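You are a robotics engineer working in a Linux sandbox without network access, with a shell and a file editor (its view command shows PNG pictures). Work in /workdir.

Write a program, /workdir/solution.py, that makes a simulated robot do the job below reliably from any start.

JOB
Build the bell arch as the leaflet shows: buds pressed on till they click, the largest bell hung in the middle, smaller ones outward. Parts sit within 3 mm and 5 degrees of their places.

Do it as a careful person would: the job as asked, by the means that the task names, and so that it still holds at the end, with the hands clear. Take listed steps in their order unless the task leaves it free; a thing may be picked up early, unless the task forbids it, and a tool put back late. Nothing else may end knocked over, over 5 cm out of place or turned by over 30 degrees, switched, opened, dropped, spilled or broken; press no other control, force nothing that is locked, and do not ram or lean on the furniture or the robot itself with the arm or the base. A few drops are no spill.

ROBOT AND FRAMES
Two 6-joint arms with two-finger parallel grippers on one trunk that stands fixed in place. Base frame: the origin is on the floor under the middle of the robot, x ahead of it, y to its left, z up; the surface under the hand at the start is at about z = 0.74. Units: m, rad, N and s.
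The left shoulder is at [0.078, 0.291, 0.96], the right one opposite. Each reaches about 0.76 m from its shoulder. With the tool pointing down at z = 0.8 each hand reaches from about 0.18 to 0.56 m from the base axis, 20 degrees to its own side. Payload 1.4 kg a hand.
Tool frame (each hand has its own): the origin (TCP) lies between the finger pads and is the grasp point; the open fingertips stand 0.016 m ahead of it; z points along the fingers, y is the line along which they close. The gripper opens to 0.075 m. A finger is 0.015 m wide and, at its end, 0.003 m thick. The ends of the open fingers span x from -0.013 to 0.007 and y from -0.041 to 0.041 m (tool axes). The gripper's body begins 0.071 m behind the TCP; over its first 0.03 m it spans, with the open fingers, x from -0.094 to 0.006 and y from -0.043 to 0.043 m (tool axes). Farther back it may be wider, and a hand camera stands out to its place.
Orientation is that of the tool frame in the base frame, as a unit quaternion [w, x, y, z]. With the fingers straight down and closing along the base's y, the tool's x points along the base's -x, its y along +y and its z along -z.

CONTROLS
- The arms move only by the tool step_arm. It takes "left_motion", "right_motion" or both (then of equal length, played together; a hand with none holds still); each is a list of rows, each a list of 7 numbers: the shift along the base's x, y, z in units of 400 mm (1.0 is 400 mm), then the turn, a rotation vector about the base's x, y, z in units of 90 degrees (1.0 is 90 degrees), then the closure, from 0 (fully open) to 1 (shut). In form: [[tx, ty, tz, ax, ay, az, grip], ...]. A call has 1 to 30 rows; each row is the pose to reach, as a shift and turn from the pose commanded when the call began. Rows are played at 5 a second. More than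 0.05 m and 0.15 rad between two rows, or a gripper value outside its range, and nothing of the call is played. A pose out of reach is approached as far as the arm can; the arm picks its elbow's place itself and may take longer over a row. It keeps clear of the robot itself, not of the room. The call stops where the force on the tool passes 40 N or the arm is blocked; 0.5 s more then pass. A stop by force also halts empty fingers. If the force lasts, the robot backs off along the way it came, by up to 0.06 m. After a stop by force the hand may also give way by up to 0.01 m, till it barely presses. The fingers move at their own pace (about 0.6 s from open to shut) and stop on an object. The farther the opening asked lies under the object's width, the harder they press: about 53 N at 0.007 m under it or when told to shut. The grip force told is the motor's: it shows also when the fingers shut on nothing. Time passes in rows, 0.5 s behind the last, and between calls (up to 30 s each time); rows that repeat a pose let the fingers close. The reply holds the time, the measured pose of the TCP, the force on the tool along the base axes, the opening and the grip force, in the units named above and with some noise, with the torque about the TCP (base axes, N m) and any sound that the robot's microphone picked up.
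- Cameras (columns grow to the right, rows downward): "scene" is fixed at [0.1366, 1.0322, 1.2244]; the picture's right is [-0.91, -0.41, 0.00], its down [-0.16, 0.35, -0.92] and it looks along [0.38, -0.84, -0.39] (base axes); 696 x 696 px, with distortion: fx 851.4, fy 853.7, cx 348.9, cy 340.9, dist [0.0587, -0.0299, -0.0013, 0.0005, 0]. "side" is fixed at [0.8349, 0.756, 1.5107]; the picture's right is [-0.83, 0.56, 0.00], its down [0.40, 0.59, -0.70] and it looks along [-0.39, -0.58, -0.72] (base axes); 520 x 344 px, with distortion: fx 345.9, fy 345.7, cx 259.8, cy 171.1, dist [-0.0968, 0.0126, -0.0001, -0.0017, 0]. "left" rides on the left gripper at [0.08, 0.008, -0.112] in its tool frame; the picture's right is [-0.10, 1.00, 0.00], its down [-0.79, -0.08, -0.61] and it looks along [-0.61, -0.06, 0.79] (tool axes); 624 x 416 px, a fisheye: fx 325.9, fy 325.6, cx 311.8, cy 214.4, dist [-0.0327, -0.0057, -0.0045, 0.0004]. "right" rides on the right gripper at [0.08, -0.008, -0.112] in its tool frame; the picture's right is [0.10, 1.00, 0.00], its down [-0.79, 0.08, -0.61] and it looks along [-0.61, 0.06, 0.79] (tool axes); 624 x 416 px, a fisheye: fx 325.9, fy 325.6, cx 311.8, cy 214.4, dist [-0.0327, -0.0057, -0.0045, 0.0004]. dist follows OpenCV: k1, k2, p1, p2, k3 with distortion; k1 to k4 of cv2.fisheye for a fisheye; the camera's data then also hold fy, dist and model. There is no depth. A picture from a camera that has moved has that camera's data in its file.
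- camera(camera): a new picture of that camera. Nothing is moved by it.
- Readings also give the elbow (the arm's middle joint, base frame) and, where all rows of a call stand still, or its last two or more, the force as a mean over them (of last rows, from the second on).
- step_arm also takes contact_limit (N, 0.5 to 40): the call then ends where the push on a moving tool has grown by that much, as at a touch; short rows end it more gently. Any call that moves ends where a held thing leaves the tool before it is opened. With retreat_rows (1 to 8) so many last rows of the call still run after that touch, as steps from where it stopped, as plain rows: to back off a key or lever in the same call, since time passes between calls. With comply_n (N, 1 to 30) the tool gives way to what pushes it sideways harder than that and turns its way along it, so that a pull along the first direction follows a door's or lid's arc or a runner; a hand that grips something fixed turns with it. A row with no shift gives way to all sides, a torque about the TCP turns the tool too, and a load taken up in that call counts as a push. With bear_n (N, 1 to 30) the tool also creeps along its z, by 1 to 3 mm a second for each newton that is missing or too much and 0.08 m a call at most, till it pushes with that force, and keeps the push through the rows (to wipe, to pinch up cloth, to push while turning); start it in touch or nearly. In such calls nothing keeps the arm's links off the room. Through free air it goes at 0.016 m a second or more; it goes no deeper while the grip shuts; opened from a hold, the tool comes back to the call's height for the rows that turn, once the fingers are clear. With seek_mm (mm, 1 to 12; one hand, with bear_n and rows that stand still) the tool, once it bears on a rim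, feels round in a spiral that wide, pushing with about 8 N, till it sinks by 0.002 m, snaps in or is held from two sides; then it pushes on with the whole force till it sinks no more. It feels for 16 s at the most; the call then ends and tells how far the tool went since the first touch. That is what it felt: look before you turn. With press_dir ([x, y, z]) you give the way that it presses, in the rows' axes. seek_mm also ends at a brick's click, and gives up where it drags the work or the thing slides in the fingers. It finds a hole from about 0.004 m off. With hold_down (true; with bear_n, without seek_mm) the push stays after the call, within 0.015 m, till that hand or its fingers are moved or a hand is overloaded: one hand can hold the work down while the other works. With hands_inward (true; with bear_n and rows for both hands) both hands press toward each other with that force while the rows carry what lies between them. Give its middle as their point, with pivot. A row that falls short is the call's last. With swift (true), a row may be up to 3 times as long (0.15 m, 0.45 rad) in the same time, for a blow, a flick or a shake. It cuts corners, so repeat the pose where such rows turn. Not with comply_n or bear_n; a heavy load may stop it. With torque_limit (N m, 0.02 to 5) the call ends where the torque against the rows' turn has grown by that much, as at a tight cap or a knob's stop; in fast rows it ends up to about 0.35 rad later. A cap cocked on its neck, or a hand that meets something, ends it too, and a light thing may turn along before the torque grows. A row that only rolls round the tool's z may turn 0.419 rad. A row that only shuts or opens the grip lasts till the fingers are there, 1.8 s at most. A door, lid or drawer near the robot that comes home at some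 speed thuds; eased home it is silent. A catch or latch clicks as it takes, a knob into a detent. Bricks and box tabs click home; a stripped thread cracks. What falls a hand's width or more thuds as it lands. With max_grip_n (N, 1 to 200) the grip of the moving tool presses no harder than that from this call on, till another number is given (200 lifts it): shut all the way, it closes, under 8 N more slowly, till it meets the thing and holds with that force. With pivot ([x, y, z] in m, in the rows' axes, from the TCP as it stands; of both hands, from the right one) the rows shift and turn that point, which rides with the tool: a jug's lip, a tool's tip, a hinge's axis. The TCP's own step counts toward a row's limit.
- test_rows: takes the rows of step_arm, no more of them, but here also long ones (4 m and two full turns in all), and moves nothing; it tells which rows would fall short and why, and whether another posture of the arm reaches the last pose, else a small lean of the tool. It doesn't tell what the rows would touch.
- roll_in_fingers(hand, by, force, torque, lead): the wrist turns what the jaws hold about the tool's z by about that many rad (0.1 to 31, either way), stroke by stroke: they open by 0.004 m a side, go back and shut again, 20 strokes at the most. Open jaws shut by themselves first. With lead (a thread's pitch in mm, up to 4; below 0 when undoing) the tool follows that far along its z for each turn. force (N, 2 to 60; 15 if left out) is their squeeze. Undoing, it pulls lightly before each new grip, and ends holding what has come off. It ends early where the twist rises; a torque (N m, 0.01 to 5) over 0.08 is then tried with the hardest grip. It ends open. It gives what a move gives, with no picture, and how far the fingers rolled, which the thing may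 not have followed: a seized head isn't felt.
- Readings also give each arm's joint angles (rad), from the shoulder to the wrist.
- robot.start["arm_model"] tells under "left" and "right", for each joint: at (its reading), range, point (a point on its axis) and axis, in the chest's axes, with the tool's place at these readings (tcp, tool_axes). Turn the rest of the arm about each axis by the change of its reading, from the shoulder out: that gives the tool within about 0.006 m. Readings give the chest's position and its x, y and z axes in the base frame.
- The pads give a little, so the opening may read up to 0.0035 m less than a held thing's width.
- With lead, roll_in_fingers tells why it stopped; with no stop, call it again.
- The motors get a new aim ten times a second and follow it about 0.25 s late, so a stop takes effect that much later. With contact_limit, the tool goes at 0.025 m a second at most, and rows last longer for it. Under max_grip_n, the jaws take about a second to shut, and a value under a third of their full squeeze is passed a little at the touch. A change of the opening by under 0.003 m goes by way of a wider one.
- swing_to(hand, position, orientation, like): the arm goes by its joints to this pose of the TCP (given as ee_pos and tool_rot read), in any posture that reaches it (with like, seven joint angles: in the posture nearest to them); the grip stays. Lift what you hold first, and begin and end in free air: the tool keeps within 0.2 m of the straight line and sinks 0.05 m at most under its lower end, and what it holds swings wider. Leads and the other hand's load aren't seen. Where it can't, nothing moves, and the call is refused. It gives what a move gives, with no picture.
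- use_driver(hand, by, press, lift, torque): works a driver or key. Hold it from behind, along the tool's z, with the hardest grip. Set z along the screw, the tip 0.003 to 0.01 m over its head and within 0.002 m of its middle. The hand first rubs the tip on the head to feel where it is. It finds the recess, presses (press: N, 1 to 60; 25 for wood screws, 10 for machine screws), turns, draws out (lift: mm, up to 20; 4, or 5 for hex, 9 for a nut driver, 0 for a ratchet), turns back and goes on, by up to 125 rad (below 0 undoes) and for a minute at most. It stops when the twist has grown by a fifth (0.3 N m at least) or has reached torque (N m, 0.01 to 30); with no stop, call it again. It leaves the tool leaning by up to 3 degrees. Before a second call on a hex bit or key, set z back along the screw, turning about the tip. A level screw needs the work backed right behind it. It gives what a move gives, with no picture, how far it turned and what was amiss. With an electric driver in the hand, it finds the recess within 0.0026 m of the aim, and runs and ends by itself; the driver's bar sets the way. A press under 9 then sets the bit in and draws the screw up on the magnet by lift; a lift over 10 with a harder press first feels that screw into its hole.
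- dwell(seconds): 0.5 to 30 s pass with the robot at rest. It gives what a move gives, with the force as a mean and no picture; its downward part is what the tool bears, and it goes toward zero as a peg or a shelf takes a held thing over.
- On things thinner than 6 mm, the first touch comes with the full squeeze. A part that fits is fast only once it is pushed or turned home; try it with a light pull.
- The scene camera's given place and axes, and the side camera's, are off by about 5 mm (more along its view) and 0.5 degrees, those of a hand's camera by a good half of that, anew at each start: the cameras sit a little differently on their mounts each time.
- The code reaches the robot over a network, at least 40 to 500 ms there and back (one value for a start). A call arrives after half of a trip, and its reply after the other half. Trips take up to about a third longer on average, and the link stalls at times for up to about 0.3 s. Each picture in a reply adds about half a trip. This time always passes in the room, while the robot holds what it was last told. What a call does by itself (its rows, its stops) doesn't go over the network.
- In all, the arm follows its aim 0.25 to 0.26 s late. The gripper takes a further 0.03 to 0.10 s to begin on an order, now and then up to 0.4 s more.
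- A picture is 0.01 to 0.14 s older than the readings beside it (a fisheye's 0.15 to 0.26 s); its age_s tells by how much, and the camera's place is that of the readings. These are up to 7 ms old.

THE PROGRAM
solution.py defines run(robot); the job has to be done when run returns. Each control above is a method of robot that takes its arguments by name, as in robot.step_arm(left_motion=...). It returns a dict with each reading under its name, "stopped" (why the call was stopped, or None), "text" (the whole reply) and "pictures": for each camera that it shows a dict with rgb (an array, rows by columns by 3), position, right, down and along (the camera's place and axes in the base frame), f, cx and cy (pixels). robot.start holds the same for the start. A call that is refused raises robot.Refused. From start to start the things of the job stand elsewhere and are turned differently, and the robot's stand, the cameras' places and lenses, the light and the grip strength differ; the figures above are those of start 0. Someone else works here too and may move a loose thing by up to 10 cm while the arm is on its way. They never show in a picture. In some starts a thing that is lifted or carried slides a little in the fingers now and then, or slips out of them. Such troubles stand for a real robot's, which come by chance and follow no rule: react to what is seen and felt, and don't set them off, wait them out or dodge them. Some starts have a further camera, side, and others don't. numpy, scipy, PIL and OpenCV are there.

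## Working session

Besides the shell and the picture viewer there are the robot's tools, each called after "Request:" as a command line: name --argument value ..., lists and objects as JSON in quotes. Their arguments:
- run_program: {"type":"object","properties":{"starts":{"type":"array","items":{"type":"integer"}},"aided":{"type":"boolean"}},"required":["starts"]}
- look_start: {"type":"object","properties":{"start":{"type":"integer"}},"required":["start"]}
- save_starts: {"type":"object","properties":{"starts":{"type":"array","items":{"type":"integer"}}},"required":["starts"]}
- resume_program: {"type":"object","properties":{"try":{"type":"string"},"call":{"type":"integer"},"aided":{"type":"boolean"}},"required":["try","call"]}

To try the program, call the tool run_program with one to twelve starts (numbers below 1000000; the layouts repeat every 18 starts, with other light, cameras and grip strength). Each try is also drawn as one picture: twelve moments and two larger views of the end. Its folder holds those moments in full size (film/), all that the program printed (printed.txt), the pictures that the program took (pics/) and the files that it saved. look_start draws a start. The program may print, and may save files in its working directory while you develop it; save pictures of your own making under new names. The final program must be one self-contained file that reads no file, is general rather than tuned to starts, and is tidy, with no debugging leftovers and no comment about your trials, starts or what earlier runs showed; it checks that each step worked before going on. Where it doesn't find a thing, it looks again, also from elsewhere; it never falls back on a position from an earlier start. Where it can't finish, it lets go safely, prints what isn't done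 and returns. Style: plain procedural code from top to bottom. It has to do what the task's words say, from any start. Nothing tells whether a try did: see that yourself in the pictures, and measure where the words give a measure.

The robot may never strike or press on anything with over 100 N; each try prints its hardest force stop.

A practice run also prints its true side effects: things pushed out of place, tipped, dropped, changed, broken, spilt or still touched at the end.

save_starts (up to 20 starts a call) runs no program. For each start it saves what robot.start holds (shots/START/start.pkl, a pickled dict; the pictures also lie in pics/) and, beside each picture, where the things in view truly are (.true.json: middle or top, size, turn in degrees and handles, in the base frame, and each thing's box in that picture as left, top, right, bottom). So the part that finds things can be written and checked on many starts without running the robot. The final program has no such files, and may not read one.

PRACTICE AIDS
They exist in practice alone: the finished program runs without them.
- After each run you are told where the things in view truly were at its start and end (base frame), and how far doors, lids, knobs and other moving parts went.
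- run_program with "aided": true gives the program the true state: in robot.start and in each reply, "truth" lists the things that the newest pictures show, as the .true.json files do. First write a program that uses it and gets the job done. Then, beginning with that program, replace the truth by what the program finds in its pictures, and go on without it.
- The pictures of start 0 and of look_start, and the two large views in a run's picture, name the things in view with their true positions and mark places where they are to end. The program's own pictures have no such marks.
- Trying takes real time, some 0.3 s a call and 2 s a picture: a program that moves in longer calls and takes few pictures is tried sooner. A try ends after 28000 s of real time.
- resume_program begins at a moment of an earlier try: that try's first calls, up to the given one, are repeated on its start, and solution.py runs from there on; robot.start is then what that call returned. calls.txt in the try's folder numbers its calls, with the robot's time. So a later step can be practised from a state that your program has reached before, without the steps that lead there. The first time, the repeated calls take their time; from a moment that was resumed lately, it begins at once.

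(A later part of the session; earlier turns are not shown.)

```bash
cd /workdir && cat src/10_geometry.py src/15_sizes.py src/20_shapes.py
```

```text
from itertools import combinations
from types import SimpleNamespace

import cv2
import numpy as np
from scipy.spatial.transform import Rotation

HANDS = ("left", "right")
SIDE = {"left": 1.0, "right": -1.0}
UP = np.array([0.0, 0.0, 1.0])
MM = 0.001
DEG = np.pi / 180


# ---------------------------------------------------------------- frames

def turn(axis, angle):
    """Rotation matrices about the x, y or z axis (0, 1, 2) for an array of angles."""
    angle = np.asarray(angle, float)
    i, j = (axis + 1) % 3, (axis + 2) % 3
    R = np.zeros(angle.shape + (3, 3))
    R[..., axis, axis] = 1
    R[..., i, i] = R[..., j, j] = np.cos(angle)
    R[..., j, i] = np.sin(angle)
    R[..., i, j] = -np.sin(angle)
    return R


def frame(R=np.eye(3), p=(0.0, 0.0, 0.0)):
    R, p = np.asarray(R, float), np.asarray(p, float)
    T = np.zeros(np.broadcast_shapes(R.shape[:-2], p.shape[:-1]) + (4, 4))
    T[..., :3, :3], T[..., :3, 3], T[..., 3, 3] = R, p, 1
    return T


def inverse(T):
    return np.linalg.inv(T)


def apply(T, points):
    return np.asarray(points, float) @ T[:3, :3].T + T[:3, 3]


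def shifted(T, by):
    T = T.copy()
    T[..., :3, 3] += by
    return T


def unit(v):
    v = np.asarray(v, float)
    return v / (np.linalg.norm(v, axis=-1, keepdims=True) + 1e-12)


def rotation(vector):
    return Rotation.from_rotvec(vector).as_matrix()


def rotvec(R):
    return Rotation.from_matrix(R).as_rotvec()


def wrap(angle, period=2 * np.pi):
    return (angle + period / 2) % period - period / 2


def yaw_of(T):
    return np.arctan2(T[1, 0], T[0, 0])


def flat_frame(x, y, z, yaw):
    return frame(turn(2, yaw), (x, y, z))


def blend(A, B, share):
    """Poses between A and B, for an array of shares."""
    share = np.asarray(share, float)[:, None]
    R = rotation(share * rotvec(B[:3, :3] @ A[:3, :3].T)) @ A[:3, :3]
    return frame(R, A[:3, 3] + share * (B[:3, 3] - A[:3, 3]))


# ---------------------------------------------------------------- kinematics

TOOL_DOWN = np.diag([-1.0, 1.0, -1.0])
WRIST_TO_TCP = np.array([0.044, 0.0, 0.1663])
JOINT_LOW = np.array([-2.2, -1.53, 0.3, -1.53, -1.53, -2.05])
JOINT_HIGH = np.array([2.2, 2.05, 3.0, 1.53, 1.53, 2.05])


def arm_base(hand):
    return frame(p=(0.06, 0.3 * SIDE[hand], 0.96))


def links(base, q):
    """Shoulder, elbow, fourth joint and wrist, the axes of the fourth link, and the tool's pose."""
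    q = np.asarray(q, float)
    A = base[:3, :3] @ turn(2, q[..., 0])
    shoulder = base[:3, 3] + A @ [0.02, 0, 0]
    elbow = shoulder + A @ turn(1, q[..., 1]) @ [0, 0, 0.264]
    fourth = elbow + A @ turn(1, q[..., 1] + q[..., 2] - np.pi / 2) @ [0.245, 0, 0.06]
    B = A @ turn(1, q[..., 1] + q[..., 2] + q[..., 3] - np.pi)
    wrist = fourth + B @ [0, 0, -0.074]
    R = B @ turn(0, q[..., 4]) @ turn(2, q[..., 5]) @ TOOL_DOWN
    return shoulder, elbow, fourth, wrist, B, frame(R, wrist + R @ WRIST_TO_TCP)


def tool_pose(base, q):
    return links(base, q)[-1]


def solve_joints(base, T):
    """Joint angles for an array of tool poses; NaN where the arm is too short."""
    T = inverse(base) @ T
    R = T[..., :3, :3]
    w = T[..., :3, 3] - R @ WRIST_TO_TCP
    heading = np.arctan2(w[..., 1], w[..., 0])
    M = turn(2, -heading) @ R @ TOOL_DOWN
    pitch = np.arctan2(M[..., 0, 2], M[..., 2, 2])
    out = np.hypot(w[..., 0], w[..., 1]) - 0.02 + 0.074 * np.sin(pitch)
    up = w[..., 2] + 0.074 * np.cos(pitch)
    upper, fore = 0.264, np.hypot(0.245, 0.06)
    cosine = (out ** 2 + up ** 2 - upper ** 2 - fore ** 2) / (2 * upper * fore)
    bend = np.arccos(np.where(np.abs(cosine) <= 1, cosine, np.nan))
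    lean = np.arctan2(out, up) - np.arctan2(fore * np.sin(bend), upper + fore * np.cos(bend))
    elbow = bend + np.arctan2(0.06, 0.245)
    return np.stack([heading, lean, elbow, pitch + np.pi - lean - elbow,
                     np.arcsin(np.clip(-M[..., 1, 2], -1, 1)), np.arctan2(M[..., 1, 0], M[..., 1, 1])], -1)


def joint_room(arm, q):
    """How far the tightest joint is from its end; negative where the pose is out of reach."""
    low, high = JOINT_LOW + np.maximum(arm.offsets, 0), JOINT_HIGH + np.minimum(arm.offsets, 0)
    return np.nan_to_num(np.minimum(q - low, high - q).min(-1), nan=-1.0)


def tool_axes(yaw, tilt, roll=0.0):
    """Tool axes: heading yaw, fingers tilted forward from straight down, then rolled about themselves."""
    return turn(2, yaw) @ turn(1, -np.asarray(tilt, float)) @ turn(2, roll) @ TOOL_DOWN


def gravity_torques(q):
    """Rough torques of the arm's own weight about its joints."""
    shoulder, elbow, fourth, wrist, B, T = links(frame(), q)
    side = turn(2, q[0])[:, 1]
    joints = [(shoulder, side), (elbow, side), (fourth, side), (wrist, B[:, 0])]
    masses = [(1.2, (shoulder + elbow) / 2), (1.0, (elbow + fourth) / 2), (0.45, (fourth + wrist) / 2),
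              (1.1, wrist + 0.06 * T[:3, 2])]
    torques = np.zeros(6)
    for j, (point, axis) in enumerate(joints):
        moment = sum(mass * (centre - point) for mass, centre in masses[j:])
        torques[j + 1] = 9.81 * (moment[0] * axis[1] - moment[1] * axis[0])
    return torques


# ---------------------------------------------------------------- sizes of the kit (in mm)

BELLS = {"large": (21.5, 61), "medium": (18, 55.2), "small": (15, 50), "tiny": (12, 44.9)}
BELL_SKIRT = [(1, 0), (0.912, 0.1), (0.802, 0.28), (0.72, 0.5), (0.649, 0.72), (0.508, 0.85), (0.305, 0.95)]
BELL_HEAD, BELL_NECK, RING_RADIUS, RING_WIRE = 23.6, 3.7, 9.5, 1.77
BUD_PROFILE = [(0, 0), (11, 0), (11, 11.8), (6.6, 14.8), (10.2, 21.1), (8.9, 27.7), (3.1, 35), (1, 41), (0, 41)]
POST_PROFILE = [(0, 0), (7.1, 0), (7.1, 19), (14.9, 19), (14.9, 28.4), (9.7, 32.5), (12.9, 44), (13.1, 57), (10.1, 85), (8.8, 117),
                (12.9, 122), (8.9, 127.4), (14, 136.4), (14, 144.7), (4.9, 144.7), (4.9, 177.5), (3.7, 179), (0, 179)]
POST_BAND = (19.3, 27.6)
PLINTH_STEP, PLINTH_TOP, SOCKET_X, SOCKET_RADIUS, SPAN = 13.0, (85.8, 376.0), 18.0, 7.8, 165.0
BAR, BORE_RADIUS, CREST_X = (22.0, 22.0), 5.2, (2.5, 10.0)
CREST = [(0, 63.6), (10, 58.3), (20, 54.1), (30, 47.5), (40, 41.4), (52, 43.3), (64, 42.6), (76, 41), (88, 35.1), (100, 31.6),
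         (112, 34.7), (124, 31.8), (134, 25.9)]
HOOK, HOOK_PITCH, HOOK_WIRE = [(-11, 14.5), (-29, 14.5), (-38.5, 9.3), (-48, 15)], 43.0, 2.0
SHOULDER, HUNG_RING, ENTRY = 144.7, 4.0, {"post": 19.0, "lintel": 34.3, "bud": 12.3}
LEAFLET, RIB = (420.0, 134.0, 265.0, 193.0), (-65.5, 100.0, 30.0, 10.0, 9.0)
TABLE_TOP, FELT_TOP = 0.74, 0.758
FELT_HALF, CUP = (154.5, 424.7), (100.3, 260.2, 40.0, 12.6, 8.1)
FINGER_OUTER = [(6.4, 0, 16), (6.4, 2.63, 16), (6.4, 7.55, -10.9), (6.4, 18.8, -38), (6.4, 25, -50), (6.4, 25, -66)]
FINGER_INNER = [(6.4, 0, 16), (-4.5, 0, 16), (-14, 0, 6), (-28.9, 0.87, -10), (-44, 1.8, -28), (-92, 2, -48), (-92, 2, -66)]


# ---------------------------------------------------------------- shapes of the parts (in mm)
# A shape lists the edges that a camera can see of it and a grid of the space that it fills.
# Long things have y along their length and x away from the viewer; turned things have z as their axis.

WOOD, BRASS, FELT, DARK, GREY, CREASE, PAPER = range(7)
X_AXIS, Y_AXIS = np.eye(3)[:2]


def along(points, step=1.0):
    """Points spaced along a polyline, with its direction at each."""
    points = np.asarray(points, float)
    spots, ways = [], []
    for a, b in zip(points[:-1], points[1:]):
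        count = max(int(round(np.linalg.norm(b - a) / step)), 1)
        spots.append(a + (np.arange(count)[:, None] + 0.5) / count * (b - a))
        ways.append(np.tile(unit(b - a), (count, 1)))
    return np.vstack(spots), np.vstack(ways)


def edge(spots, ways, face_a, face_b, stuff, inner=CREASE, outward=None):
    """An edge between two faces. stuff lies inside it where it is an outline, inner where both faces show."""
    outward = np.add(face_a, face_b) if outward is None else outward
    columns = [np.broadcast_to(c, (len(spots), np.shape(c)[-1])) for c in (spots, ways, face_a, face_b, outward, [stuff, inner])]
    return {"edges": np.hstack(columns)}


def circle(radius, count):
    angle = np.arange(count) * 2 * np.pi / count
    out = np.c_[np.cos(angle), np.sin(angle), np.zeros(count)]
    return radius * out, out, np.cross(UP, out)


def lathe(profile, stuff):
    """A turned body from its (radius, height) corners."""
    profile = np.array(profile, float)
    spots, ways = along(profile, 0.8)
    normals = unit(np.diff(profile, axis=0)[:, ::-1] * [1, -1])
    pieces = [{"cones": np.c_[spots, ways[:, 1], -ways[:, 0], np.full(len(spots), stuff)],
               "fills": [lambda p, grow: (np.hypot(p[..., 0], p[..., 1]) < np.interp(p[..., 2], *profile[1:-1, ::-1].T) + grow)
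                         & (np.abs(p[..., 2] - profile[[0, -1], 1].mean()) < np.ptp(profile[:, 1]) / 2 + grow)]}]
    for (radius, height), a, b in zip(profile[1:-1], normals[:-1], normals[1:]):
        if a[0] * b[1] - a[1] * b[0] > 0:
            ring, out, way = circle(radius, int(7 * radius) + 6)
            pieces.append(edge(ring + height * UP, way, a[0] * out + a[1] * UP, b[0] * out + b[1] * UP, stuff,
                               CREASE if a @ b < 0.5 and stuff == WOOD else -1))
    return pieces


def wire(points, radius):
    spots, ways = along(points, 0.8)
    return [{"wires": np.c_[spots, ways, np.full(len(spots), radius)],
             "balls": np.c_[spots, np.full(len(spots), radius)]}]


def slab(front, back, top, bottom):
    """A wooden slab between two values of x, with a flat underside and an upper outline of (y, z) corners."""
    top = np.array(top, float)
    corners = np.vstack([[top[0, 0], bottom], top, [top[-1, 0], bottom], [top[0, 0], bottom]])
    normals = np.c_[np.zeros(len(corners) - 1), unit(np.diff(corners, axis=0)[:, ::-1] * [-1, 1])]
    pieces = [{"fills": [lambda p, grow: (np.abs(p[..., 0] - (front + back) / 2) < (back - front) / 2 + grow)
                         & (np.abs(p[..., 1] - top[[0, -1], 0].mean()) < np.ptp(top[:, 0]) / 2 + grow)
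                         & (p[..., 2] > bottom - 0.6) & (p[..., 2] < np.interp(p[..., 1], *top.T) + grow)]}]
    for k, normal in enumerate(normals):
        for x, face in ((front, -X_AXIS), (back, X_AXIS)):
            pieces.append(edge(*along([(x, *corners[k]), (x, *corners[k + 1])], 1.5), face, normal, WOOD))
        if normal @ normals[k - 1] < 0.3:
            pieces.append(edge(*along([(front, *corners[k]), (back, *corners[k])]), normal, normals[k - 1], WOOD))
    return pieces


def block(x, y, length_x, length_y, bottom, top):
    return slab(x - length_x / 2, x + length_x / 2, [(y - length_y / 2, top), (y + length_y / 2, top)], bottom)


def hole(centre, radius):
    ring, out, way = circle(radius, 48)
    return [edge(ring + centre, way, UP, UP, DARK, DARK, out)]


def build(pieces, grid=True):
    shape = {}
    for key, width, lengths in (("edges", 17, [0, 1, 2]), ("cones", 5, [0, 1]), ("wires", 7, [0, 1, 2, 6])):
        shape[key] = np.vstack([np.zeros((0, width))] + [piece[key] for piece in pieces if key in piece])
        shape[key][:, lengths] *= MM
    if grid:
        spots = np.vstack([shape["edges"][:, :3], shape["wires"][:, :3]]) / MM
        low, high = np.floor(spots.min(0)) - 4, np.ceil(spots.max(0)) + 4
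        cell = float(np.ceil((np.prod(high - low) / 3e6) ** 0.5))
        cells = np.stack(np.meshgrid(*[np.arange(a, b + 1, cell, dtype=np.float32) for a, b in zip(low, high)], indexing="ij"), -1)
        filled = np.zeros(cells.shape[:3], np.uint8)
        for level, grow in ((1, 1.5), (2, -0.9 * cell)):
            for piece in pieces:
                for fill in piece.get("fills", []):
                    filled[fill(cells, grow)] = level
                for ball in piece.get("balls", []):
                    near = tuple(slice(max(c - 4, 0), c + 5) for c in np.round((ball[:3] - low) / cell).astype(int))
                    filled[near][np.linalg.norm(cells[near] - ball[:3], axis=-1) < ball[3] + grow] = level
        shape.update(grid=filled, low=low * MM, high=high * MM, cell=cell * MM)
        core = cells[filled == 2]
        shape["core"] = core[np.random.default_rng(0).integers(len(core), size=60)] * MM if len(core) else None
        shape["area"] = (len(core) * cell ** 3) ** (2 / 3)
    spots = np.vstack([shape["edges"][:, :3], shape["wires"][:, :3]]
                      + [circle(radius, 8)[0] + height * UP for radius, height in shape["cones"][::8, :2]])
    spacing = 0.006 + 0.03 * np.ptp(spots, axis=0).max()
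    shape["spots"], shape["skin"] = spots, spots[np.unique(spots // spacing, axis=0, return_index=True)[1]]
    return shape


def bell_pieces(radius, height):
    body = height - BELL_HEAD
    skirt = [(radius * r, body * z) for r, z in BELL_SKIRT]
    ring = circle(RING_RADIUS, 36)[0][:, [2, 0, 1]] + (height - RING_RADIUS - RING_WIRE) * UP
    return (lathe([(0, 0)] + skirt + [(BELL_NECK, body), (BELL_NECK, body + 3.5), (0, body + 3.5)], BRASS)
            + wire(np.vstack([ring, ring[:1]]), RING_WIRE))


def post_pieces():
    pieces = lathe(POST_PROFILE, WOOD)
    for height, outward in ((POST_BAND[0], -UP), (POST_BAND[1], UP)):
        ring, out, way = circle(POST_PROFILE[3][0], 80)
        pieces.append(edge(ring + height * UP, way, out, out, BRASS, BRASS, outward))
    return pieces


def plinth_pieces():
    return (block(0, 0, 100, 390, 0, PLINTH_STEP) + block(0, 0, *PLINTH_TOP, PLINTH_STEP, 35)
            + [piece for side in (-1, 1) for piece in hole((SOCKET_X, side * SPAN, 35), SOCKET_RADIUS)])


def lintel_pieces():
    crest = [(-y, z) for y, z in CREST[::-1]] + CREST[1:]
    pieces = block(0, 0, BAR[0], 370, 0, BAR[1]) + slab(*CREST_X, crest, BAR[1])
    for side in (-1, 1):
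        pieces += hole((0, side * SPAN, BAR[1]), BORE_RADIUS)
    for k in range(-3, 4):
        pieces += wire([(x, k * HOOK_PITCH, z) for x, z in HOOK], HOOK_WIRE)
    return pieces


def board_pieces():
    x, y = FELT_HALF
    corners = np.array([(-x, -y, 0), (x, -y, 0), (x, y, 0), (-x, y, 0), (-x, -y, 0)])
    spots, ways = along(corners, 2.0)
    pieces = [edge(spots, ways, UP, UP, FELT, FELT, np.cross(ways, UP))]
    for side in (-1, 1):
        pieces += block(CUP[0], side * CUP[1], CUP[2], CUP[2], 0, CUP[3]) + hole((CUP[0], side * CUP[1], CUP[3]), CUP[4])
    return pieces


def leaflet_pieces():
    """The card that leans back from its front edge, which lies along y."""
    half, run, height = LEAFLET[0] / 2, LEAFLET[1], LEAFLET[2]
    spots, ways = along([(run, half, height), (0, half, 0), (0, -half, 0), (run, -half, height)], 4.0)
    face = unit((-height, 0, run))
    return [edge(spots, ways, face, face, PAPER, PAPER, np.cross(ways, face)),
            {"fills": [lambda p, grow: (p[..., 0] > p[..., 2] * run / height + 2) & (np.abs(p[..., 1]) < half + grow)]}]


def finger_pieces(side):
    """One finger, its inner face at y = 0."""
    pieces = []
    for points, outward in ((FINGER_OUTER, (0.3, 1, 0.6)), (FINGER_INNER, (0, -1, 0.3))):
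        corners, outward = np.array(points) * [1, side, 1], np.array(outward) * [1, side, 1]
        pieces += [edge(*along(corners[:-2]), X_AXIS, -X_AXIS, GREY, GREY, outward), edge(*along(corners[-3:]), UP, UP, -1, -1)]
    heights, thick = np.array(FINGER_OUTER)[:0:-1, [2, 1]].T
    depths, back = np.array(FINGER_INNER)[:0:-1, [2, 0]].T
    pieces.append({"fills": [lambda p, grow: (side * p[..., 1] > -grow) & (side * p[..., 1] < np.interp(p[..., 2], heights, thick) + grow)
                             & (p[..., 0] < 6.4 + grow) & (p[..., 0] > np.interp(p[..., 2], depths, back) - grow) & (p[..., 2] < 16 + grow)]})
    return pieces


def make_shapes():
    shapes = {kind: build(bell_pieces(*size)) for kind, size in BELLS.items()}
    shapes.update(post=build(post_pieces()), bud=build(lathe(BUD_PROFILE, BRASS)), plinth=build(plinth_pieces()),
                  lintel=build(lintel_pieces()), board=build(board_pieces()), leaflet=build(leaflet_pieces()),
                  finger_a=build(finger_pieces(1)), finger_b=build(finger_pieces(-1)))
    return shapes
```

```bash
cd /workdir && cat src/30_paths.py src/40_fit.py
```

```text
# ---------------------------------------------------------------- clearance and paths

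def finger_balls():
    rows = [(13, (-2, 4), 3), (6, (-8, 3), 3.5), (-2, (-14, -5, 3), 4), (-15, (-27, -14, 0), 6),
            (-30, (-45, -30, -15, -2), 9), (-50, (-84, -65, -45, -25, -6), 12)]
    return np.array([(x, r, z, r) for z, xs, r in rows for x in xs]) * MM


FINGER_BALLS = finger_balls()
HAND_BALLS = np.array([(x, y, -82, 18) for x in (-79, -45, -10) for y in (-27, 0, 27)]
                      + [(-44, 0, z, 33) for z in (-110, -140, -170, -200)]
                      + [(x, 0, -120, 9) for x in (0, 15, 30, 45, 60)] + [(88, 0, -120, 21)]) * MM


def arm_balls(arm, q, opening, load=None):
    """Balls (x, y, z, radius) that cover the arm, for an array of postures. load: balls in the tool frame."""
    shoulder, elbow, fourth, wrist, B, T = links(arm.base, q)
    local = np.vstack([FINGER_BALLS, FINGER_BALLS * [1, -1, 1, 1], HAND_BALLS] + ([] if load is None else [load]))
    spread = np.sign(local[:, 1]) * (np.arange(len(local)) < 2 * len(FINGER_BALLS)) * np.reshape(opening, (-1, 1)) / 2
    centres = [local[:, :3] @ T[:, :3, :3].transpose(0, 2, 1) + T[:, None, :3, 3] + spread[..., None] * T[:, None, :3, 1]]
    radii = [local[:, 3]]
    for a, b, shares, radius in ((shoulder, elbow, (0.6, 0.8, 1.0), 0.045), (elbow, fourth, (0.25, 0.5, 0.75, 1.0), 0.04),
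                                 (wrist, wrist + B[:, :, 0], (0.07,), 0.043)):
        centres.append(a[:, None] + np.array(shares)[:, None] * (b - a)[:, None])
        radii.append(np.full(len(shares), radius))
    return np.concatenate(centres, 1), np.concatenate(radii)


def solid(T, centre, half, radius=0.0):
    """A box (three half sizes) or an upright cylinder (radius, half height), grown by radius and given in the frame T."""
    return T[:3, :3], apply(T, centre), np.asarray(half, float), radius


def gaps(centres, radii, solids):
    """The least distance between any ball and any solid, for each posture."""
    least = np.full(len(centres), 0.2)
    if not len(centres):
        return least
    low, high = centres.min((0, 1)) - 0.1, centres.max((0, 1)) + 0.1
    for R, centre, half, radius in solids:
        reach = np.abs(R) @ half[[0, -2, -1]] + radius
        if np.any(centre + reach < low) or np.any(centre - reach > high):
            continue
        out = np.abs((centres - centre) @ R)
        out = (out if len(half) == 3 else np.stack([np.hypot(out[..., 0], out[..., 1]), out[..., 2]], -1)) - half
        distance = np.linalg.norm(np.maximum(out, 0), axis=-1) + np.minimum(out.max(-1), 0)
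        least = np.minimum(least, (distance - radii).min(1) - radius)
    return least


def clearance(arm, q, solids, opening, load=None):
    """Room round the arm for an array of postures; -1 where a posture cannot be taken."""
    q = np.atleast_2d(q)
    room = np.full(len(q), -1.0)
    valid = joint_room(arm, q) >= 0
    room[valid] = gaps(*arm_balls(arm, q[valid], opening, load), solids)
    return room


def fixed_solids(hand):
    """The robot's own stand and mast, and the foot of this arm."""
    base = frame()
    return [solid(base, (0, 0, 0.835), (0.162, 0.48, 0.03)),
            solid(base, (-0.07, 0, 1.2), (0, 0, 0.4), 0.05),
            solid(arm_base(hand), (0, 0, -0.04), (0, 0, 0.04), 0.05)]


def joint_line(a, b, step=0.03):
    count = int(np.ceil(np.abs((b - a) * [1.5, 1.5, 1.3, 0.9, 0.8, 0.5]).max() / step)) + 1
    return np.linspace(a, b, max(count, 2))


def plan_path(arm, start, goal, solids, opening, load=None, margin=0.025):
    """Corner postures of a clear way from start to goal, or None. Near its ends it may pass as close as they lie."""
    ends = np.array([start, goal])
    end_room = np.minimum(gaps(*arm_balls(arm, ends, opening, load), solids) - 0.002, margin)
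    end_tcp = tool_pose(arm.base, ends)[:, :3, 3]

    def free(a, b):
        q = joint_line(a, b)
        away = np.linalg.norm(tool_pose(arm.base, q)[:, None, :3, 3] - end_tcp, axis=-1)
        need = np.minimum((end_room + 0.25 * away).min(1), margin)
        return np.all(gaps(*arm_balls(arm, q, opening, load), solids) >= need)

    def raised(q):
        T = tool_pose(arm.base, q)
        inward = unit((arm.base - T)[:3, 3] * [1, 1, 0])
        shifts = [h * UP + back * inward for h in (0.06, 0.12, 0.2) for back in (0.0, 0.07)]
        options = solve_joints(arm.base, np.array([shifted(T, s) for s in shifts]))
        return [q] + [o for o in options if joint_room(arm, o) > 0 and free(q, o)]

    if free(start, goal):
        return [start, goal]
    pairs = sorted(((a, b) for bs in [raised(goal)] for a in raised(start) for b in bs),
                   key=lambda ab: np.abs(ab[0] - start).sum() + np.abs(ab[0] - ab[1]).sum() + np.abs(ab[1] - goal).sum())
    for a, b in pairs:
        if free(a, b):
            return [start, a, b, goal]
    rng = np.random.default_rng(0)
    trees = [[[start]] + [[start, a] for a, _ in pairs[-1:]], [[goal]] + [[goal, b] for _, b in pairs[-1:]]]
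    low, high = [-1.4, -0.7, 0.7, 0.0, -0.9, -1.9], [1.4, 0.9, 2.1, 1.5, 0.9, 1.9]
    for attempt in range(500):
        grow, other = trees[attempt % 2], trees[1 - attempt % 2]
        aim = rng.uniform(low, high)
        branch = min(grow, key=lambda way: np.linalg.norm(way[-1] - aim))
        aim = branch[-1] + (aim - branch[-1]) * rng.uniform(0.1, 0.6)
        if not free(branch[-1], aim):
            continue
        grow.append(branch + [aim])
        meet = min(other, key=lambda way: np.linalg.norm(way[-1] - aim))
        if free(aim, meet[-1]):
            way = (grow[-1] + meet[::-1])[::1 - 2 * (attempt % 2)]
            short = [0]
            while short[-1] < len(way) - 1:
                short.append(next(k for k in range(len(way) - 1, short[-1], -1)
                                  if k == short[-1] + 1 or free(way[short[-1]], way[k])))
            return [way[k] for k in short]
    return None


def timed(arm, corners, speed=1.0):
    """One posture for each row along the corners, slower at every corner."""
    rows = []
    for a, b in zip(corners[:-1], corners[1:]):
        if np.abs(b - a).max() < 1e-6:
            continue
        q = joint_line(a, b)
        T = tool_pose(arm.base, q)
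        shift = np.linalg.norm(np.diff(T[:, :3, 3], axis=0), axis=1)
        swing = np.linalg.norm(rotvec(T[1:, :3, :3] @ T[:-1, :3, :3].transpose(0, 2, 1)), axis=1)
        length = np.r_[0, np.cumsum(np.maximum(np.maximum(shift / 0.042, swing / 0.135), np.abs(q[1] - q[0]).max() / 0.16))]
        steps = np.r_[0.5, np.ones(max(int(np.ceil(length[-1] / speed - 1)), 0)), 0.5]
        share = np.interp(np.cumsum(steps) / steps.sum() * length[-1], length, np.linspace(0, 1, len(q)))
        rows += list(a + share[:, None] * (b - a)) + [b]
    return rows


# ---------------------------------------------------------------- pictures and fitting shapes to them

def project(lens, points):
    """Pixels of points given in a camera's own frame."""
    x, y, z = np.moveaxis(points, -1, 0)
    k = lens["dist"]
    if lens["model"] == "fisheye":
        radius = np.hypot(x, y) + 1e-12
        angle = np.minimum(np.arctan2(radius, z), 1.4)
        scale = angle * np.polyval([k[3], k[2], k[1], k[0], 1], angle ** 2) / radius
        u, v = scale * x, scale * y
    else:
        z = np.maximum(z, np.hypot(x, y) + 1e-9)
        x, y = x / z, y / z
        square = x * x + y * y
        scale = np.polyval([k[4], k[1], k[0], 1], square)
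        u = x * scale + 2 * k[2] * x * y + k[3] * (square + 2 * x * x)
        v = y * scale + k[2] * (square + 2 * y * y) + 2 * k[3] * x * y
    return np.stack([lens["f"] * u + lens["cx"], lens["fy"] * v + lens["cy"]], -1)


def pixel_ray(lens, pixel):
    """The direction, in a fisheye camera's frame, that a pixel looks along."""
    K = np.array([[lens["f"], 0, lens["cx"]], [0, lens["fy"], lens["cy"]], [0, 0, 1]])
    return unit(np.r_[cv2.fisheye.undistortPoints(np.array([[pixel]], float), K, np.array(lens["dist"][:4], float)).ravel(), 1])


def camera_pose(picture):
    u, _, v = np.linalg.svd(np.array([picture["right"], picture["down"], picture["along"]]).T)
    return frame(u @ v, picture["position"])


def sigmoid(x):
    return 0.5 + 0.5 * np.tanh(x / 2)


def make_view(picture, cast=(1.0, 1.0, 1.0)):
    """A picture with maps of how much each pixel looks like brass, felt and wood."""
    rgb = picture["rgb"].astype(np.float32) / np.float32(cast)
    logs = np.log(cv2.GaussianBlur(rgb, (0, 0), 0.9) + 4)
    red, yellow = logs[..., 0] - logs[..., 1], logs[..., 1] - logs[..., 2]
    brass = sigmoid((yellow - 1.1 * red - 0.16) / 0.05) * sigmoid((yellow - 0.2) / 0.05)
    felt = sigmoid((-0.02 - red - yellow) / 0.04)
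    wood = sigmoid((red - 0.07) / 0.03) * (1 - brass)
    rosewood = wood * sigmoid((0.8 * red - yellow) / 0.04)
    rows, columns = np.indices(red.shape)
    usable = np.zeros(red.shape, bool)
    usable[3:-3, 3:-3] = True
    if picture["model"] == "fisheye":
        usable &= (np.hypot(columns - picture["cx"], rows - picture["cy"]) < 0.97 * picture["f"]) & (rows < picture["cy"] + 0.28 * picture["f"])
    return {"lens": {key: picture[key] for key in ("f", "fy", "cx", "cy", "dist", "model")}, "T": camera_pose(picture),
            "rgb": cv2.GaussianBlur(rgb, (0, 0), 0.5), "stuff": np.dstack([wood, brass, felt]), "rosewood": rosewood, "usable": usable}


def pick(image, pixels):
    u, v = np.moveaxis(np.round(pixels).astype(int), -1, 0)
    return image[np.clip(v, 0, image.shape[0] - 1), np.clip(u, 0, image.shape[1] - 1)]


def in_picture(view, pixels):
    return pick(view["usable"], pixels)


def pixels_of(view, points):
    return project(view["lens"], apply(inverse(view["T"]), points))


def sample(image, pixels):
    pixels = pixels.astype(np.float32)
    return cv2.remap(image, pixels[..., 0], pixels[..., 1], cv2.INTER_LINEAR, borderMode=cv2.BORDER_REPLICATE)


def outline(shape, eye):
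    """Edge points of a shape as seen from eye, their outward normals and what lies inside them."""
    edges = shape["edges"]
    ray = edges[:, :3] - eye
    front_a, front_b = (ray * edges[:, 6:9]).sum(1) < 0, (ray * edges[:, 9:12]).sum(1) < 0
    stuff = np.where(front_a != front_b, edges[:, 15], np.where(front_a, edges[:, 16], -1))
    edges, ray = edges[stuff >= 0], ray[stuff >= 0]
    normal = unit(np.cross(edges[:, 3:6], ray))
    parts = [(edges[:, :3], normal * np.sign((normal * edges[:, 12:15]).sum(1, keepdims=True) + 1e-12), stuff[stuff >= 0])]
    radius, height, out, up, stuff = shape["cones"].T
    cosine = (out * radius + up * (height - eye[2])) / (out * np.hypot(eye[0], eye[1]) + 1e-12)
    seen = np.abs(cosine) < 1
    wires = shape["wires"]
    across = np.cross(wires[:, 3:6], unit(wires[:, :3] - eye))
    broad = np.linalg.norm(across, axis=1) > 0.35
    for side in (-1, 1):
        angle = np.arctan2(eye[1], eye[0]) + side * np.arccos(cosine[seen])
        way = np.c_[np.cos(angle), np.sin(angle)]
        parts.append((np.c_[way * radius[seen, None], height[seen]], np.c_[way * out[seen, None], up[seen]], stuff[seen]))
        normal = side * unit(across[broad])
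        parts.append((wires[broad, :3] + normal * wires[broad, 6:], normal, np.full(len(normal), BRASS)))
    points, normals, stuff = (np.concatenate(column) for column in zip(*parts))
    return points, normals, stuff.astype(int)


def hidden(points, shape, T, level):
    """Which points (camera frame) lie behind a shape at T: behind its core for level 2, or near it for level 1."""
    back = inverse(T)
    start = apply(back, points)
    length = np.linalg.norm(points, axis=1)
    way = (back[:3, 3] - start) / length[:, None] + 1e-9
    a, b = (shape["low"] - start) / way, (shape["high"] - start) / way
    enter, leave = np.maximum(np.minimum(a, b).max(1), 0.003 if level == 1 else 0.0015), np.minimum(np.maximum(a, b).min(1), length)
    result = leave > enter
    if result.any():
        steps = enter[result, None] + (leave - enter)[result, None] * np.linspace(0, 1, 40) ** 1.3
        cells = np.round((start[result, None] + steps[..., None] * way[result, None] - shape["low"]) / shape["cell"]).astype(int)
        result[result] = shape["grid"][tuple(np.moveaxis(np.clip(cells, 0, np.array(shape["grid"].shape) - 1), -1, 0))].max(1) >= level
    return result


def visible_outline(view, shape, T, screens, spacing=3.0):
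    """Evenly spaced outline points of a shape at T (camera frame) that the picture shows."""
    points, normals, stuff = outline(shape, inverse(T)[:3, 3])
    points, normals = apply(T, points), normals @ T[:3, :3].T
    pixels = project(view["lens"], points)
    keep = np.flatnonzero(in_picture(view, pixels) & (points[:, 2] > 0.02))
    if "grid" in shape:
        keep = keep[~hidden(points[keep], shape, T, 2)]
    cell = np.c_[pixels[keep] // spacing, normals[keep, :2] > 0] @ [1, 1e3, 1e6, 2e6]
    keep = keep[np.sort(np.unique(cell, return_index=True)[1])]
    for other, place in screens:
        keep = keep[~hidden(points[keep], other, place, 1)]
    return points[keep], normals[keep], stuff[keep], pixels[keep]


def measure(view, shape, T, screens, reach, spacing=3.0):
    """Search the picture across each outline point, up to reach pixels, for edges of the right kind."""
    points, normals, stuff, pixels = visible_outline(view, shape, T, screens, spacing)
    if len(points) < 4:
        return None
    way = unit(project(view["lens"], points + 1e-5 * np.cross(normals, unit(points))) - pixels)
    across = way[:, ::-1] * [1, -1]
    gain = ((project(view["lens"], points + 1e-5 * normals) - pixels) * across).sum(1, keepdims=True) / 1e-5
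    across, gain = across * np.sign(gain), np.abs(gain)
    steps = np.arange(-int(reach) - 3, int(reach) + 4)
    line = pixels[:, None] + steps[:, None] * across[:, None]
    rgb = sum(sample(view["rgb"], line + shift * way[:, None]) for shift in (-1.2, 0, 1.2)) / 3
    change = rgb[:, 3:-1] - rgb[:, 1:-3]
    mean = cv2.blur(rgb, (7, 1))[:, 2:-2] + 10
    level = np.linalg.norm(mean, axis=-1)
    light = (change * mean).sum(-1) / level ** 2
    hue = np.linalg.norm(change - light[..., None] * mean, axis=-1) / level
    contrast = np.hypot(light, 2.5 * hue)
    kinds = sample(view["stuff"], line)
    inside, outside = np.maximum(kinds[:, :-4], kinds[:, 1:-3]), kinds[:, 4:]
    gates = [inside[..., WOOD] * (1 - 0.3 * outside[..., WOOD]), inside[..., BRASS] * (1 - 0.8 * outside[..., BRASS]),
             inside[..., FELT] * (1 - outside[..., FELT]), light > 0,
             (1 - kinds[:, :-4, BRASS]) * np.where(light > 0, 1, 0.5), 0.6 * inside[..., WOOD] * outside[..., WOOD],
             (1 - inside[..., WOOD]) * outside[..., WOOD] * (light < 0)]
    gate = np.stack(gates)[stuff, np.arange(len(stuff))]
    before, here, after = ((contrast * level)[:, k:k + len(steps) - 6] for k in range(3))
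    strength = (here >= before) * (here > after) * (contrast ** 2 / (contrast ** 2 + 0.12 ** 2) * (0.1 + 0.9 * gate))[:, 1:-1]
    strength *= in_picture(view, line[:, 3:-3])
    offset = steps[3:-3] + 0.5 * (before - after) / np.minimum(before - 2 * here + after, -1e-6)
    best = np.argsort(-strength, axis=1)[:, :5]
    return {"offset": np.take_along_axis(offset, best, 1), "strength": np.take_along_axis(strength, best, 1), "stuff": stuff,
            "slope": gain * np.c_[normals, np.cross(points, normals)], "pixels": pixels, "across": across, "points": points}


def support(found, shift, width):
    """How well the edges that were found agree with the outline shifted by so many pixels."""
    return found["strength"] * np.exp(-0.5 * np.minimum(((found["offset"] - shift[..., None]) / width) ** 2, 60))


def fit(targets, place, spread, start=None, reaches=(10, 4, 2), guesses=0, spacing=3.0):
    """Find the numbers x for which the shapes, at place(x) in their cameras' frames, lie on the pictures' edges.

    targets lists (view, shape, screens), and spread says how far from zero each number is expected to lie.
    Returns x, the share of the outline that was matched, the number of outline points and x's uncertainty.
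    """
    spread = np.asarray(spread, float)
    x = np.zeros(len(spread)) if start is None else np.array(start, float)
    result = {"x": x, "match": 0.0, "count": 0, "doubt": spread}
    for stage, reach in enumerate(reaches):
        poses = np.array(place(x))
        moves = np.array([place(x + step) for step in np.diag(spread * 1e-3)]) @ inverse(poses)
        twists = np.concatenate([moves[..., :3, 3], moves[..., [2, 0, 1], [1, 2, 0]]], -1) * 1e3
        seen = [(k, measure(view, shape, poses[k], screens, reach, spacing)) for k, (view, shape, screens) in enumerate(targets)]
        seen = [(k, m) for k, m in seen if m is not None]
        if not seen:
            return dict(result, match=0.0, count=0)
        slope = np.vstack([m["slope"] @ twists[:, k].T for k, m in seen])
        found = {key: np.concatenate([m[key] for _, m in seen]) for key in ("offset", "strength", "stuff")}
        here, step, width = x / spread, np.zeros(len(x)), max(reach / 2.5, 0.8)
        if guesses and stage == 0:
            trials = np.random.default_rng(0).normal(size=(guesses, len(x)))
            trials *= np.minimum(1, 0.6 * reach / np.sqrt(((trials @ slope.T) ** 2).mean(1) + 1e-9))[:, None]
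            trials[0] = 0
            width = max(reach / 5, 1.0)
            merit = np.log(0.1 + support(found, trials @ slope.T, width).sum(-1)).sum(1) - 0.5 * ((here + trials) ** 2).sum(1)
            step = trials[np.argmax(merit)]
        for width in np.geomspace(width, max(reach / 6, 0.7), 8):
            weights = support(found, slope @ step, width)
            total = weights.sum(1)
            trust = total / (total + 0.15) / (0.5 + 0.5 * width ** 2)
            aim = (weights * found["offset"]).sum(1) / (total + 1e-30)
            stiffness = slope.T @ (trust[:, None] * slope) + np.eye(len(x))
            step = np.linalg.solve(stiffness, slope.T @ (trust * aim) - here)
        x = x + step * spread
        matched = support(found, slope @ step, 1.0).max(1)[found["stuff"] != CREASE]
        result = {"x": x, "match": float(matched.mean()) if len(matched) else 0.0, "count": len(matched),
                  "doubt": spread * np.sqrt(np.diag(np.linalg.inv(stiffness)))}
    return result


def nudged(T, x, pivot=(0.0, 0.0, 0.0)):
    """T shifted by x[:3] and turned by x[3:6] about its own point pivot, along the axes that T is given in."""
    R, centre = rotation(x[3:6]), apply(T, pivot)
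    return frame(R @ T[:3, :3], centre + x[:3] + R @ (T[:3, 3] - centre))
```

```bash
cd /workdir && cat src/50_arm.py src/60_look.py
```

```text
# ---------------------------------------------------------------- driving an arm
# A joint rests short of its command by its friction, and its link lies off its reading by an offset,
# by a sag under the arm's weight and by the play of its gear. The readings are true near the ready posture.
# Shoulder and elbow stick and then jump, so fine corrections are left to the other joints.

FRICTION, DROOP = np.array([0.33, 1.2, 1.0, 0.8, 0.7, 0.7]) * DEG, np.array([0, -0.1, -0.15, -0.2, 0, 0]) * DEG
SCATTER, RESTING_LAG = np.array([0.12, 0.35, 0.3, 0.12, 0.08, 0.15]) * DEG, FRICTION * [2, 0.75, 0.75, 2, 2, 2]
GEAR_PLAY = np.array([0.15, 0.03, 0.05, 0.06, 0.08, 0.08]) * DEG
USUAL_OFFSETS, USUAL_SAG = np.array([0, 0.21, -0.1, -0.87, 0, 0]) * DEG, np.array([0, 0.03, 0.24, 0.25, 0.8, 0]) * DEG
READY = solve_joints(frame(), frame(TOOL_DOWN, (0.24, 0, 0.02)))
ERROR_SPREAD = np.r_[np.array([0.4, 0.25, 0.5, 3, 1.2, 2.2]) * DEG, 1.3 * MM, 1.0 * MM, 0.6 * MM, 0.3 * DEG, 1.0 * DEG]
FULL_OPENING, TCP = 0.075, np.zeros(3)


def slopes(base, q, point=TCP):
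    """How a point of the tool shifts and how the tool turns with each joint."""
    now, near = tool_pose(base, q), tool_pose(base, q + 1e-4 * np.eye(6))
    return np.c_[near[:, :3, :3] @ point + near[:, :3, 3] - apply(now, point), rotvec(near[:, :3, :3] @ now[:3, :3].T)].T / 1e-4


def misfit(T, aim, point=TCP):
    return np.r_[apply(aim, point) - apply(T, point), rotvec(aim[:3, :3] @ T[:3, :3].T)]


def read_joints(reply, hand):
    """The joint angles, whose own readings are coarse, refined by the reading of the tool's pose."""
    q, s = reply[hand + "_joint angles"], SIDE[hand]
    q = np.array([-s * q[0], q[1], q[3], q[4], s * (q[5] - np.pi / 2), s * q[6]])
    T = frame(Rotation.from_quat(np.roll(reply[hand + "_tool_rot"], -1)).as_matrix(), reply[hand + "_ee_pos"])
    weights = np.repeat([12.0, 1.0], 3)
    slope = weights[:, None] * slopes(arm_base(hand), q)
    return q + np.linalg.solve(slope.T @ slope + np.eye(6), slope.T @ (weights * misfit(tool_pose(arm_base(hand), q), T)))


def with_errors(arm, errors):
    """A copy of the arm with these joint offsets, shift of the base and extra sag of the wrist."""
    shift = (tool_pose(frame(), READY) - tool_pose(frame(), READY + errors[:6]))[:3, 3] + errors[6:9] + 0.0052 * UP
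    base = frame(turn(1, -1.0 * DEG), arm_base(arm.hand)[:3, 3] + shift)
    return SimpleNamespace(**dict(vars(arm), base=base, offsets=USUAL_OFFSETS + errors[:6], sag=USUAL_SAG + np.r_[0, 0, 0, errors[9:], 0]))


def new_arm(reply, hand):
    read, picture = read_joints(reply, hand), reply["pictures"][hand]
    grey = picture["rgb"][360:400, 260:360].mean((0, 1))
    mount = inverse(tool_pose(arm_base(hand), read)) @ camera_pose(picture)
    arm = SimpleNamespace(hand=hand, cast=grey / grey.mean(), mount=mount, read=read, command=read, side=np.zeros(6),
                          asked=FULL_OPENING, opening=reply[hand + "_gripper_width"], force=np.zeros(3), heard="", held=None)
    return with_errors(arm, np.zeros(len(ERROR_SPREAD)))


def link_angles(arm, read, side):
    return read + arm.offsets + arm.sag * gravity_torques(read) - GEAR_PLAY * side


def posture(arm):
    return link_angles(arm, arm.read, arm.side)


def pose(arm):
    return tool_pose(arm.base, posture(arm))


def play_side(side, change):
    return np.clip(side + change / GEAR_PLAY, -1, 1)


def commands(arm, postures, touching):
    """The joint commands under which the links pass through these postures, none too far from the one before."""
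    start, side, lag = posture(arm), arm.side, arm.command - arm.read - DROOP
    aims, before, lead = [arm.command], start, np.clip(lag, -RESTING_LAG, RESTING_LAG)
    for q in postures:
        way = np.sign(q - before) * (np.abs(q - before) > 0.02 * DEG)
        kept = (way * lag > 0.5 * FRICTION) * (1.0 if touching else np.exp(-np.abs(q - start) / (1.5 * DEG)))
        side, lead = np.where(way, way, side), np.where(way, kept * lag + (1 - kept) * way * FRICTION, lead)
        read, before = q, np.where(way, q, before)
        for _ in range(3):
            read = read + q - link_angles(arm, read, side)
        step = misfit(*tool_pose(frame(), [aims[-1], read + DROOP + lead]))
        count = int(max(np.linalg.norm(step[:3]) / 0.046, np.linalg.norm(step[3:]) / 0.142)) + 1
        aims += list(np.linspace(aims[-1], read + DROOP + lead, count + 1)[1:])
    return np.array(aims[1:])


def motion_rows(arm, aims):
    start, T = tool_pose(frame(), arm.command), tool_pose(frame(), aims)
    return np.c_[(T[:, :3, 3] - start[:3, 3]) / 0.4, rotvec(T[:, :3, :3] @ start[:3, :3].T) / (np.pi / 2),
                 np.full(len(T), np.clip(1 - arm.asked / FULL_OPENING, 0, 1))].tolist()


def take_readings(arm, reply, aims, whole, touching):
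    """Follow the joints' friction and play through the commands that were played."""
    read = read_joints(reply, arm.hand)
    if not whole:
        aims = aims[:np.argmin(np.abs(aims - read).max(1))]
    guess, run = arm.read, np.zeros(6)
    for aim in aims - DROOP:
        change = np.clip(guess, aim - FRICTION, aim + FRICTION) - guess
        guess, run = guess + change, np.where(change * run < 0, 0, run) + change
        arm.side = play_side(arm.side, change)
    travelled = np.abs(run) > 2.5 * DEG
    arm.side = np.where(travelled, arm.side, play_side(arm.side, read - guess))
    lag = aims[-1] - read - DROOP if whole else np.zeros(6)
    if whole and not touching:
        lag = np.clip(lag + 0.2 * travelled * (np.sign(run) * FRICTION - lag), -2.5 * FRICTION, 2.5 * FRICTION)
    arm.read, arm.command, arm.opening = read, read + DROOP + lag, reply[arm.hand + "_gripper_width"]
    arm.force, arm.heard = np.array(reply[arm.hand + "_ft_force"]), arm.heard + " " + reply.get("heard", "")


def play(job, arm, postures, touching=False, **options):
    """Take the arm through these postures, one a row. False if it was stopped. When touching, it keeps up its push."""
    aims = commands(arm, postures, touching)
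    for first in range(0, len(aims), 30):
        reply = job.robot.step_arm(**{arm.hand + "_motion": motion_rows(arm, aims[first:first + 30])}, **options)
        whole = not reply["stopped"] and not any(" hand " in key for key in reply)
        take_readings(arm, reply, aims[first:first + 30], whole, touching or first + 30 < len(aims))
        if not whole:
            return False
    return True


def set_fingers(job, arm, opening, **options):
    arm.asked = opening
    return play(job, arm, [posture(arm)], **options)


def glide(job, arm, T, step=0.008, touching=False):
    """Take the tool to T in a straight line."""
    miss = misfit(pose(arm), T)
    count = int(max(np.linalg.norm(miss[:3]), 0.2 * np.linalg.norm(miss[3:])) / step) + 1
    rows = [q for q in solve_joints(arm.base, blend(pose(arm), T, np.r_[1:count + 1, count] / count)) if joint_room(arm, q) > -0.02]
    return play(job, arm, rows or [posture(arm)], touching)


def settle(job, arm, T, tolerance, points=(TCP,), hover=None):
    """Bring some points of the tool to where they lie in T, stirring as few joints as will do.

    With hover, they are to stay about so far above, on the arc that the shoulder alone will lower them along.
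    """
    for _ in range(6 if tolerance < 0.001 else 3):
        q, miss, slope = posture(arm), [], []
        for point in points:
            weights, moves = np.diag([1, 1, 1, 0.03, 0.03, 0.03]), slopes(arm.base, q, point)
            if hover:
                weights[:3, 2] = np.r_[-moves[:2, 1] / moves[2, 1], 0.1]
            miss.append(weights @ misfit(pose(arm), T, point) + 0.1 * (hover or 0) * np.eye(6)[2])
            slope.append(weights @ moves)
        if all(np.linalg.norm(part[:3]) < tolerance and np.linalg.norm(part[3:]) < max(tolerance, 0.0007) for part in miss):
            return
        miss, slope = np.concatenate(miss), np.vstack(slope)
        best, change = np.linalg.norm(miss), None
        for joints in (list(some) for count in range(1, 7) for some in combinations(range(6), count)):
            steps = np.linalg.solve(slope[:, joints].T @ slope[:, joints] + 1e-5 * np.eye(len(joints)), slope[:, joints].T @ miss)
            left = np.linalg.norm(np.r_[miss - slope[:, joints] @ steps, 0.6 * (np.linalg.norm(slope, axis=0) * SCATTER)[joints]])
            if left < best:
                best, change = left, np.eye(6)[:, joints] @ steps
        if change is None or not play(job, arm, timed(arm, [q, q + change], 0.5)):
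            return


def sink(job, arm, point, height):
    """Lower a point of the tool toward this height by the shoulder alone. Returns how far it stays above."""
    q = posture(arm)
    change = np.eye(6)[1] * (height - apply(pose(arm), point)[2]) / slopes(arm.base, q, point)[2, 1]
    play(job, arm, q + np.array([0.3, 0.55, 0.8, 1, 1])[:, None] * change, touching=True)
    return apply(pose(arm), point)[2] - height


# ---------------------------------------------------------------- looking, and finding the arms' errors

def other_arm(job, arm):
    return job.arms[HANDS[1 - HANDS.index(arm.hand)]]


def finger_places(mount, opening):
    return [inverse(mount) @ frame(p=(0, side * opening / 2, 0)) for side in (1, -1)]


def hand_view(job, arm, picture):
    """A hand's picture with the camera's true pose, the fingers that screen it, and the other arm masked out."""
    view = make_view(picture, arm.cast)
    view.update(hand=arm.hand, read=arm.read, side=arm.side, opening=arm.opening, T=pose(arm) @ arm.mount)
    view["fingers"] = list(zip((job.shapes["finger_a"], job.shapes["finger_b"]), finger_places(arm.mount, arm.opening)))
    other = other_arm(job, arm)
    centres, radii = arm_balls(other, posture(other)[None], other.opening)
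    mask = view["usable"].astype(np.uint8)
    for centre, radius in zip(apply(inverse(view["T"]), centres[0]), radii):
        if centre[2] > 0:
            size = 1.15 * picture["f"] * (radius + 0.008) / np.linalg.norm(centre)
            cv2.circle(mask, tuple(project(view["lens"], centre).astype(int).tolist()), int(size), 0, -1)
    view["usable"] = mask > 0
    for shape, T in view["fingers"]:
        cv2.fillConvexPoly(mask, cv2.convexHull(project(view["lens"], apply(T, shape["edges"][:, :3])).astype(np.int32)), 0)
    view["clear"] = cv2.erode(mask, np.ones((7, 7), np.uint8)) > 0
    return view


def take_view(job, arm):
    return hand_view(job, arm, job.robot.camera(camera=arm.hand)["pictures"][arm.hand])


def calibrate_mount(job, arm, views):
    """Where the camera sits on the hand, from the outline of the fingers."""
    targets = [(view, shape, []) for view in views for shape, _ in view["fingers"]]
    found = fit(targets, lambda x: [T for view in views for T in finger_places(nudged(arm.mount, x), view["opening"])],
                [0.003] * 3 + [0.005] * 3, reaches=(18, 8, 4, 2, 2), guesses=400)
    arm.mount = nudged(arm.mount, found["x"])
    for view in views:
        view["fingers"] = [(shape, T) for (shape, _), T in zip(view["fingers"], finger_places(arm.mount, view["opening"]))]


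GROUND_LOW, GROUND_CELL, GROUND_CELLS = np.array([0.1, -0.6]), 0.004, (190, 390)


def ground_points(height):
    x, y = GROUND_LOW[:, None, None] + GROUND_CELL * np.indices(GROUND_CELLS)
    return np.stack([x, y, np.broadcast_to(height, x.shape)], -1)


def votes(views, points, value):
    """The mean of value(view) at these points over the views that show them, nearer views counting more, and its weight."""
    total, weight = np.zeros(points.shape[:-1]), np.zeros(points.shape[:-1])
    for view in views:
        pixels = pixels_of(view, points)
        share = pick(view["clear"], pixels) * np.minimum(0.4 / np.linalg.norm(points - view["T"][:3, 3], axis=-1), 1.0) ** 3
        total, weight = total + share * pick(value(view), pixels), weight + share
    return total / (weight + 0.05), weight


def best_rectangles(image, half, yaws, border=0.02):
    """For each yaw, the score and place of the rectangle that stands out most from its border in a ground map."""
    reach = int((np.hypot(*half) + border) / GROUND_CELL) + 2
    cells = np.moveaxis(np.indices((2 * reach + 1,) * 2) - reach, 0, -1) * GROUND_CELL
    results = []
    for yaw in yaws:
        out = (np.abs(cells @ turn(2, yaw)[:2, :2]) - half).max(-1)
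        inside, ring = out < 0, (out >= 0) & (out < border)
        score = cv2.filter2D(image.astype(np.float32), -1, (inside / inside.sum() - ring / ring.sum()).astype(np.float32),
                             borderType=cv2.BORDER_CONSTANT)
        spot = np.array(np.unravel_index(np.argmax(score), score.shape))
        results.append((score.max(), *(GROUND_LOW + GROUND_CELL * spot), yaw))
    return sorted(results, reverse=True)


def calibrate_arms(job, views):
    """The board's place and both arms' errors, from the outline of the felt in all views."""
    felt, _ = votes(views, ground_points(FELT_TOP), lambda view: view["stuff"][..., FELT])
    _, x0, y0, yaw0 = best_rectangles(felt, np.array(FELT_HALF) * MM, np.arange(-30, 31, 3) * DEG, 0.04)[0]

    def arms(x):
        return {hand: with_errors(job.arms[hand], errors) for hand, errors in zip(HANDS, x[3:].reshape(2, -1))}

    def cameras(arms):
        return np.array([tool_pose(arm.base, link_angles(arm, view["read"], view["side"])) @ arm.mount
                         for view in views for arm in [arms[view["hand"]]]])

    def board(x):
        return flat_frame(x0 + x[0], y0 + x[1], FELT_TOP, yaw0 + x[2])

    targets = [(view, job.shapes["board"], view["fingers"]) for view in views]
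    found = fit(targets, lambda x: inverse(cameras(arms(x))) @ board(x), 0.3 * np.r_[0.03, 0.03, 0.1, ERROR_SPREAD, ERROR_SPREAD],
                reaches=(60, 40, 20, 10, 5, 3), spacing=8.0)
    job.arms, job.board = arms(found["x"]), board(found["x"])
    for view, T in zip(views, cameras(job.arms)):
        view["T"] = T
    return found["match"]
```

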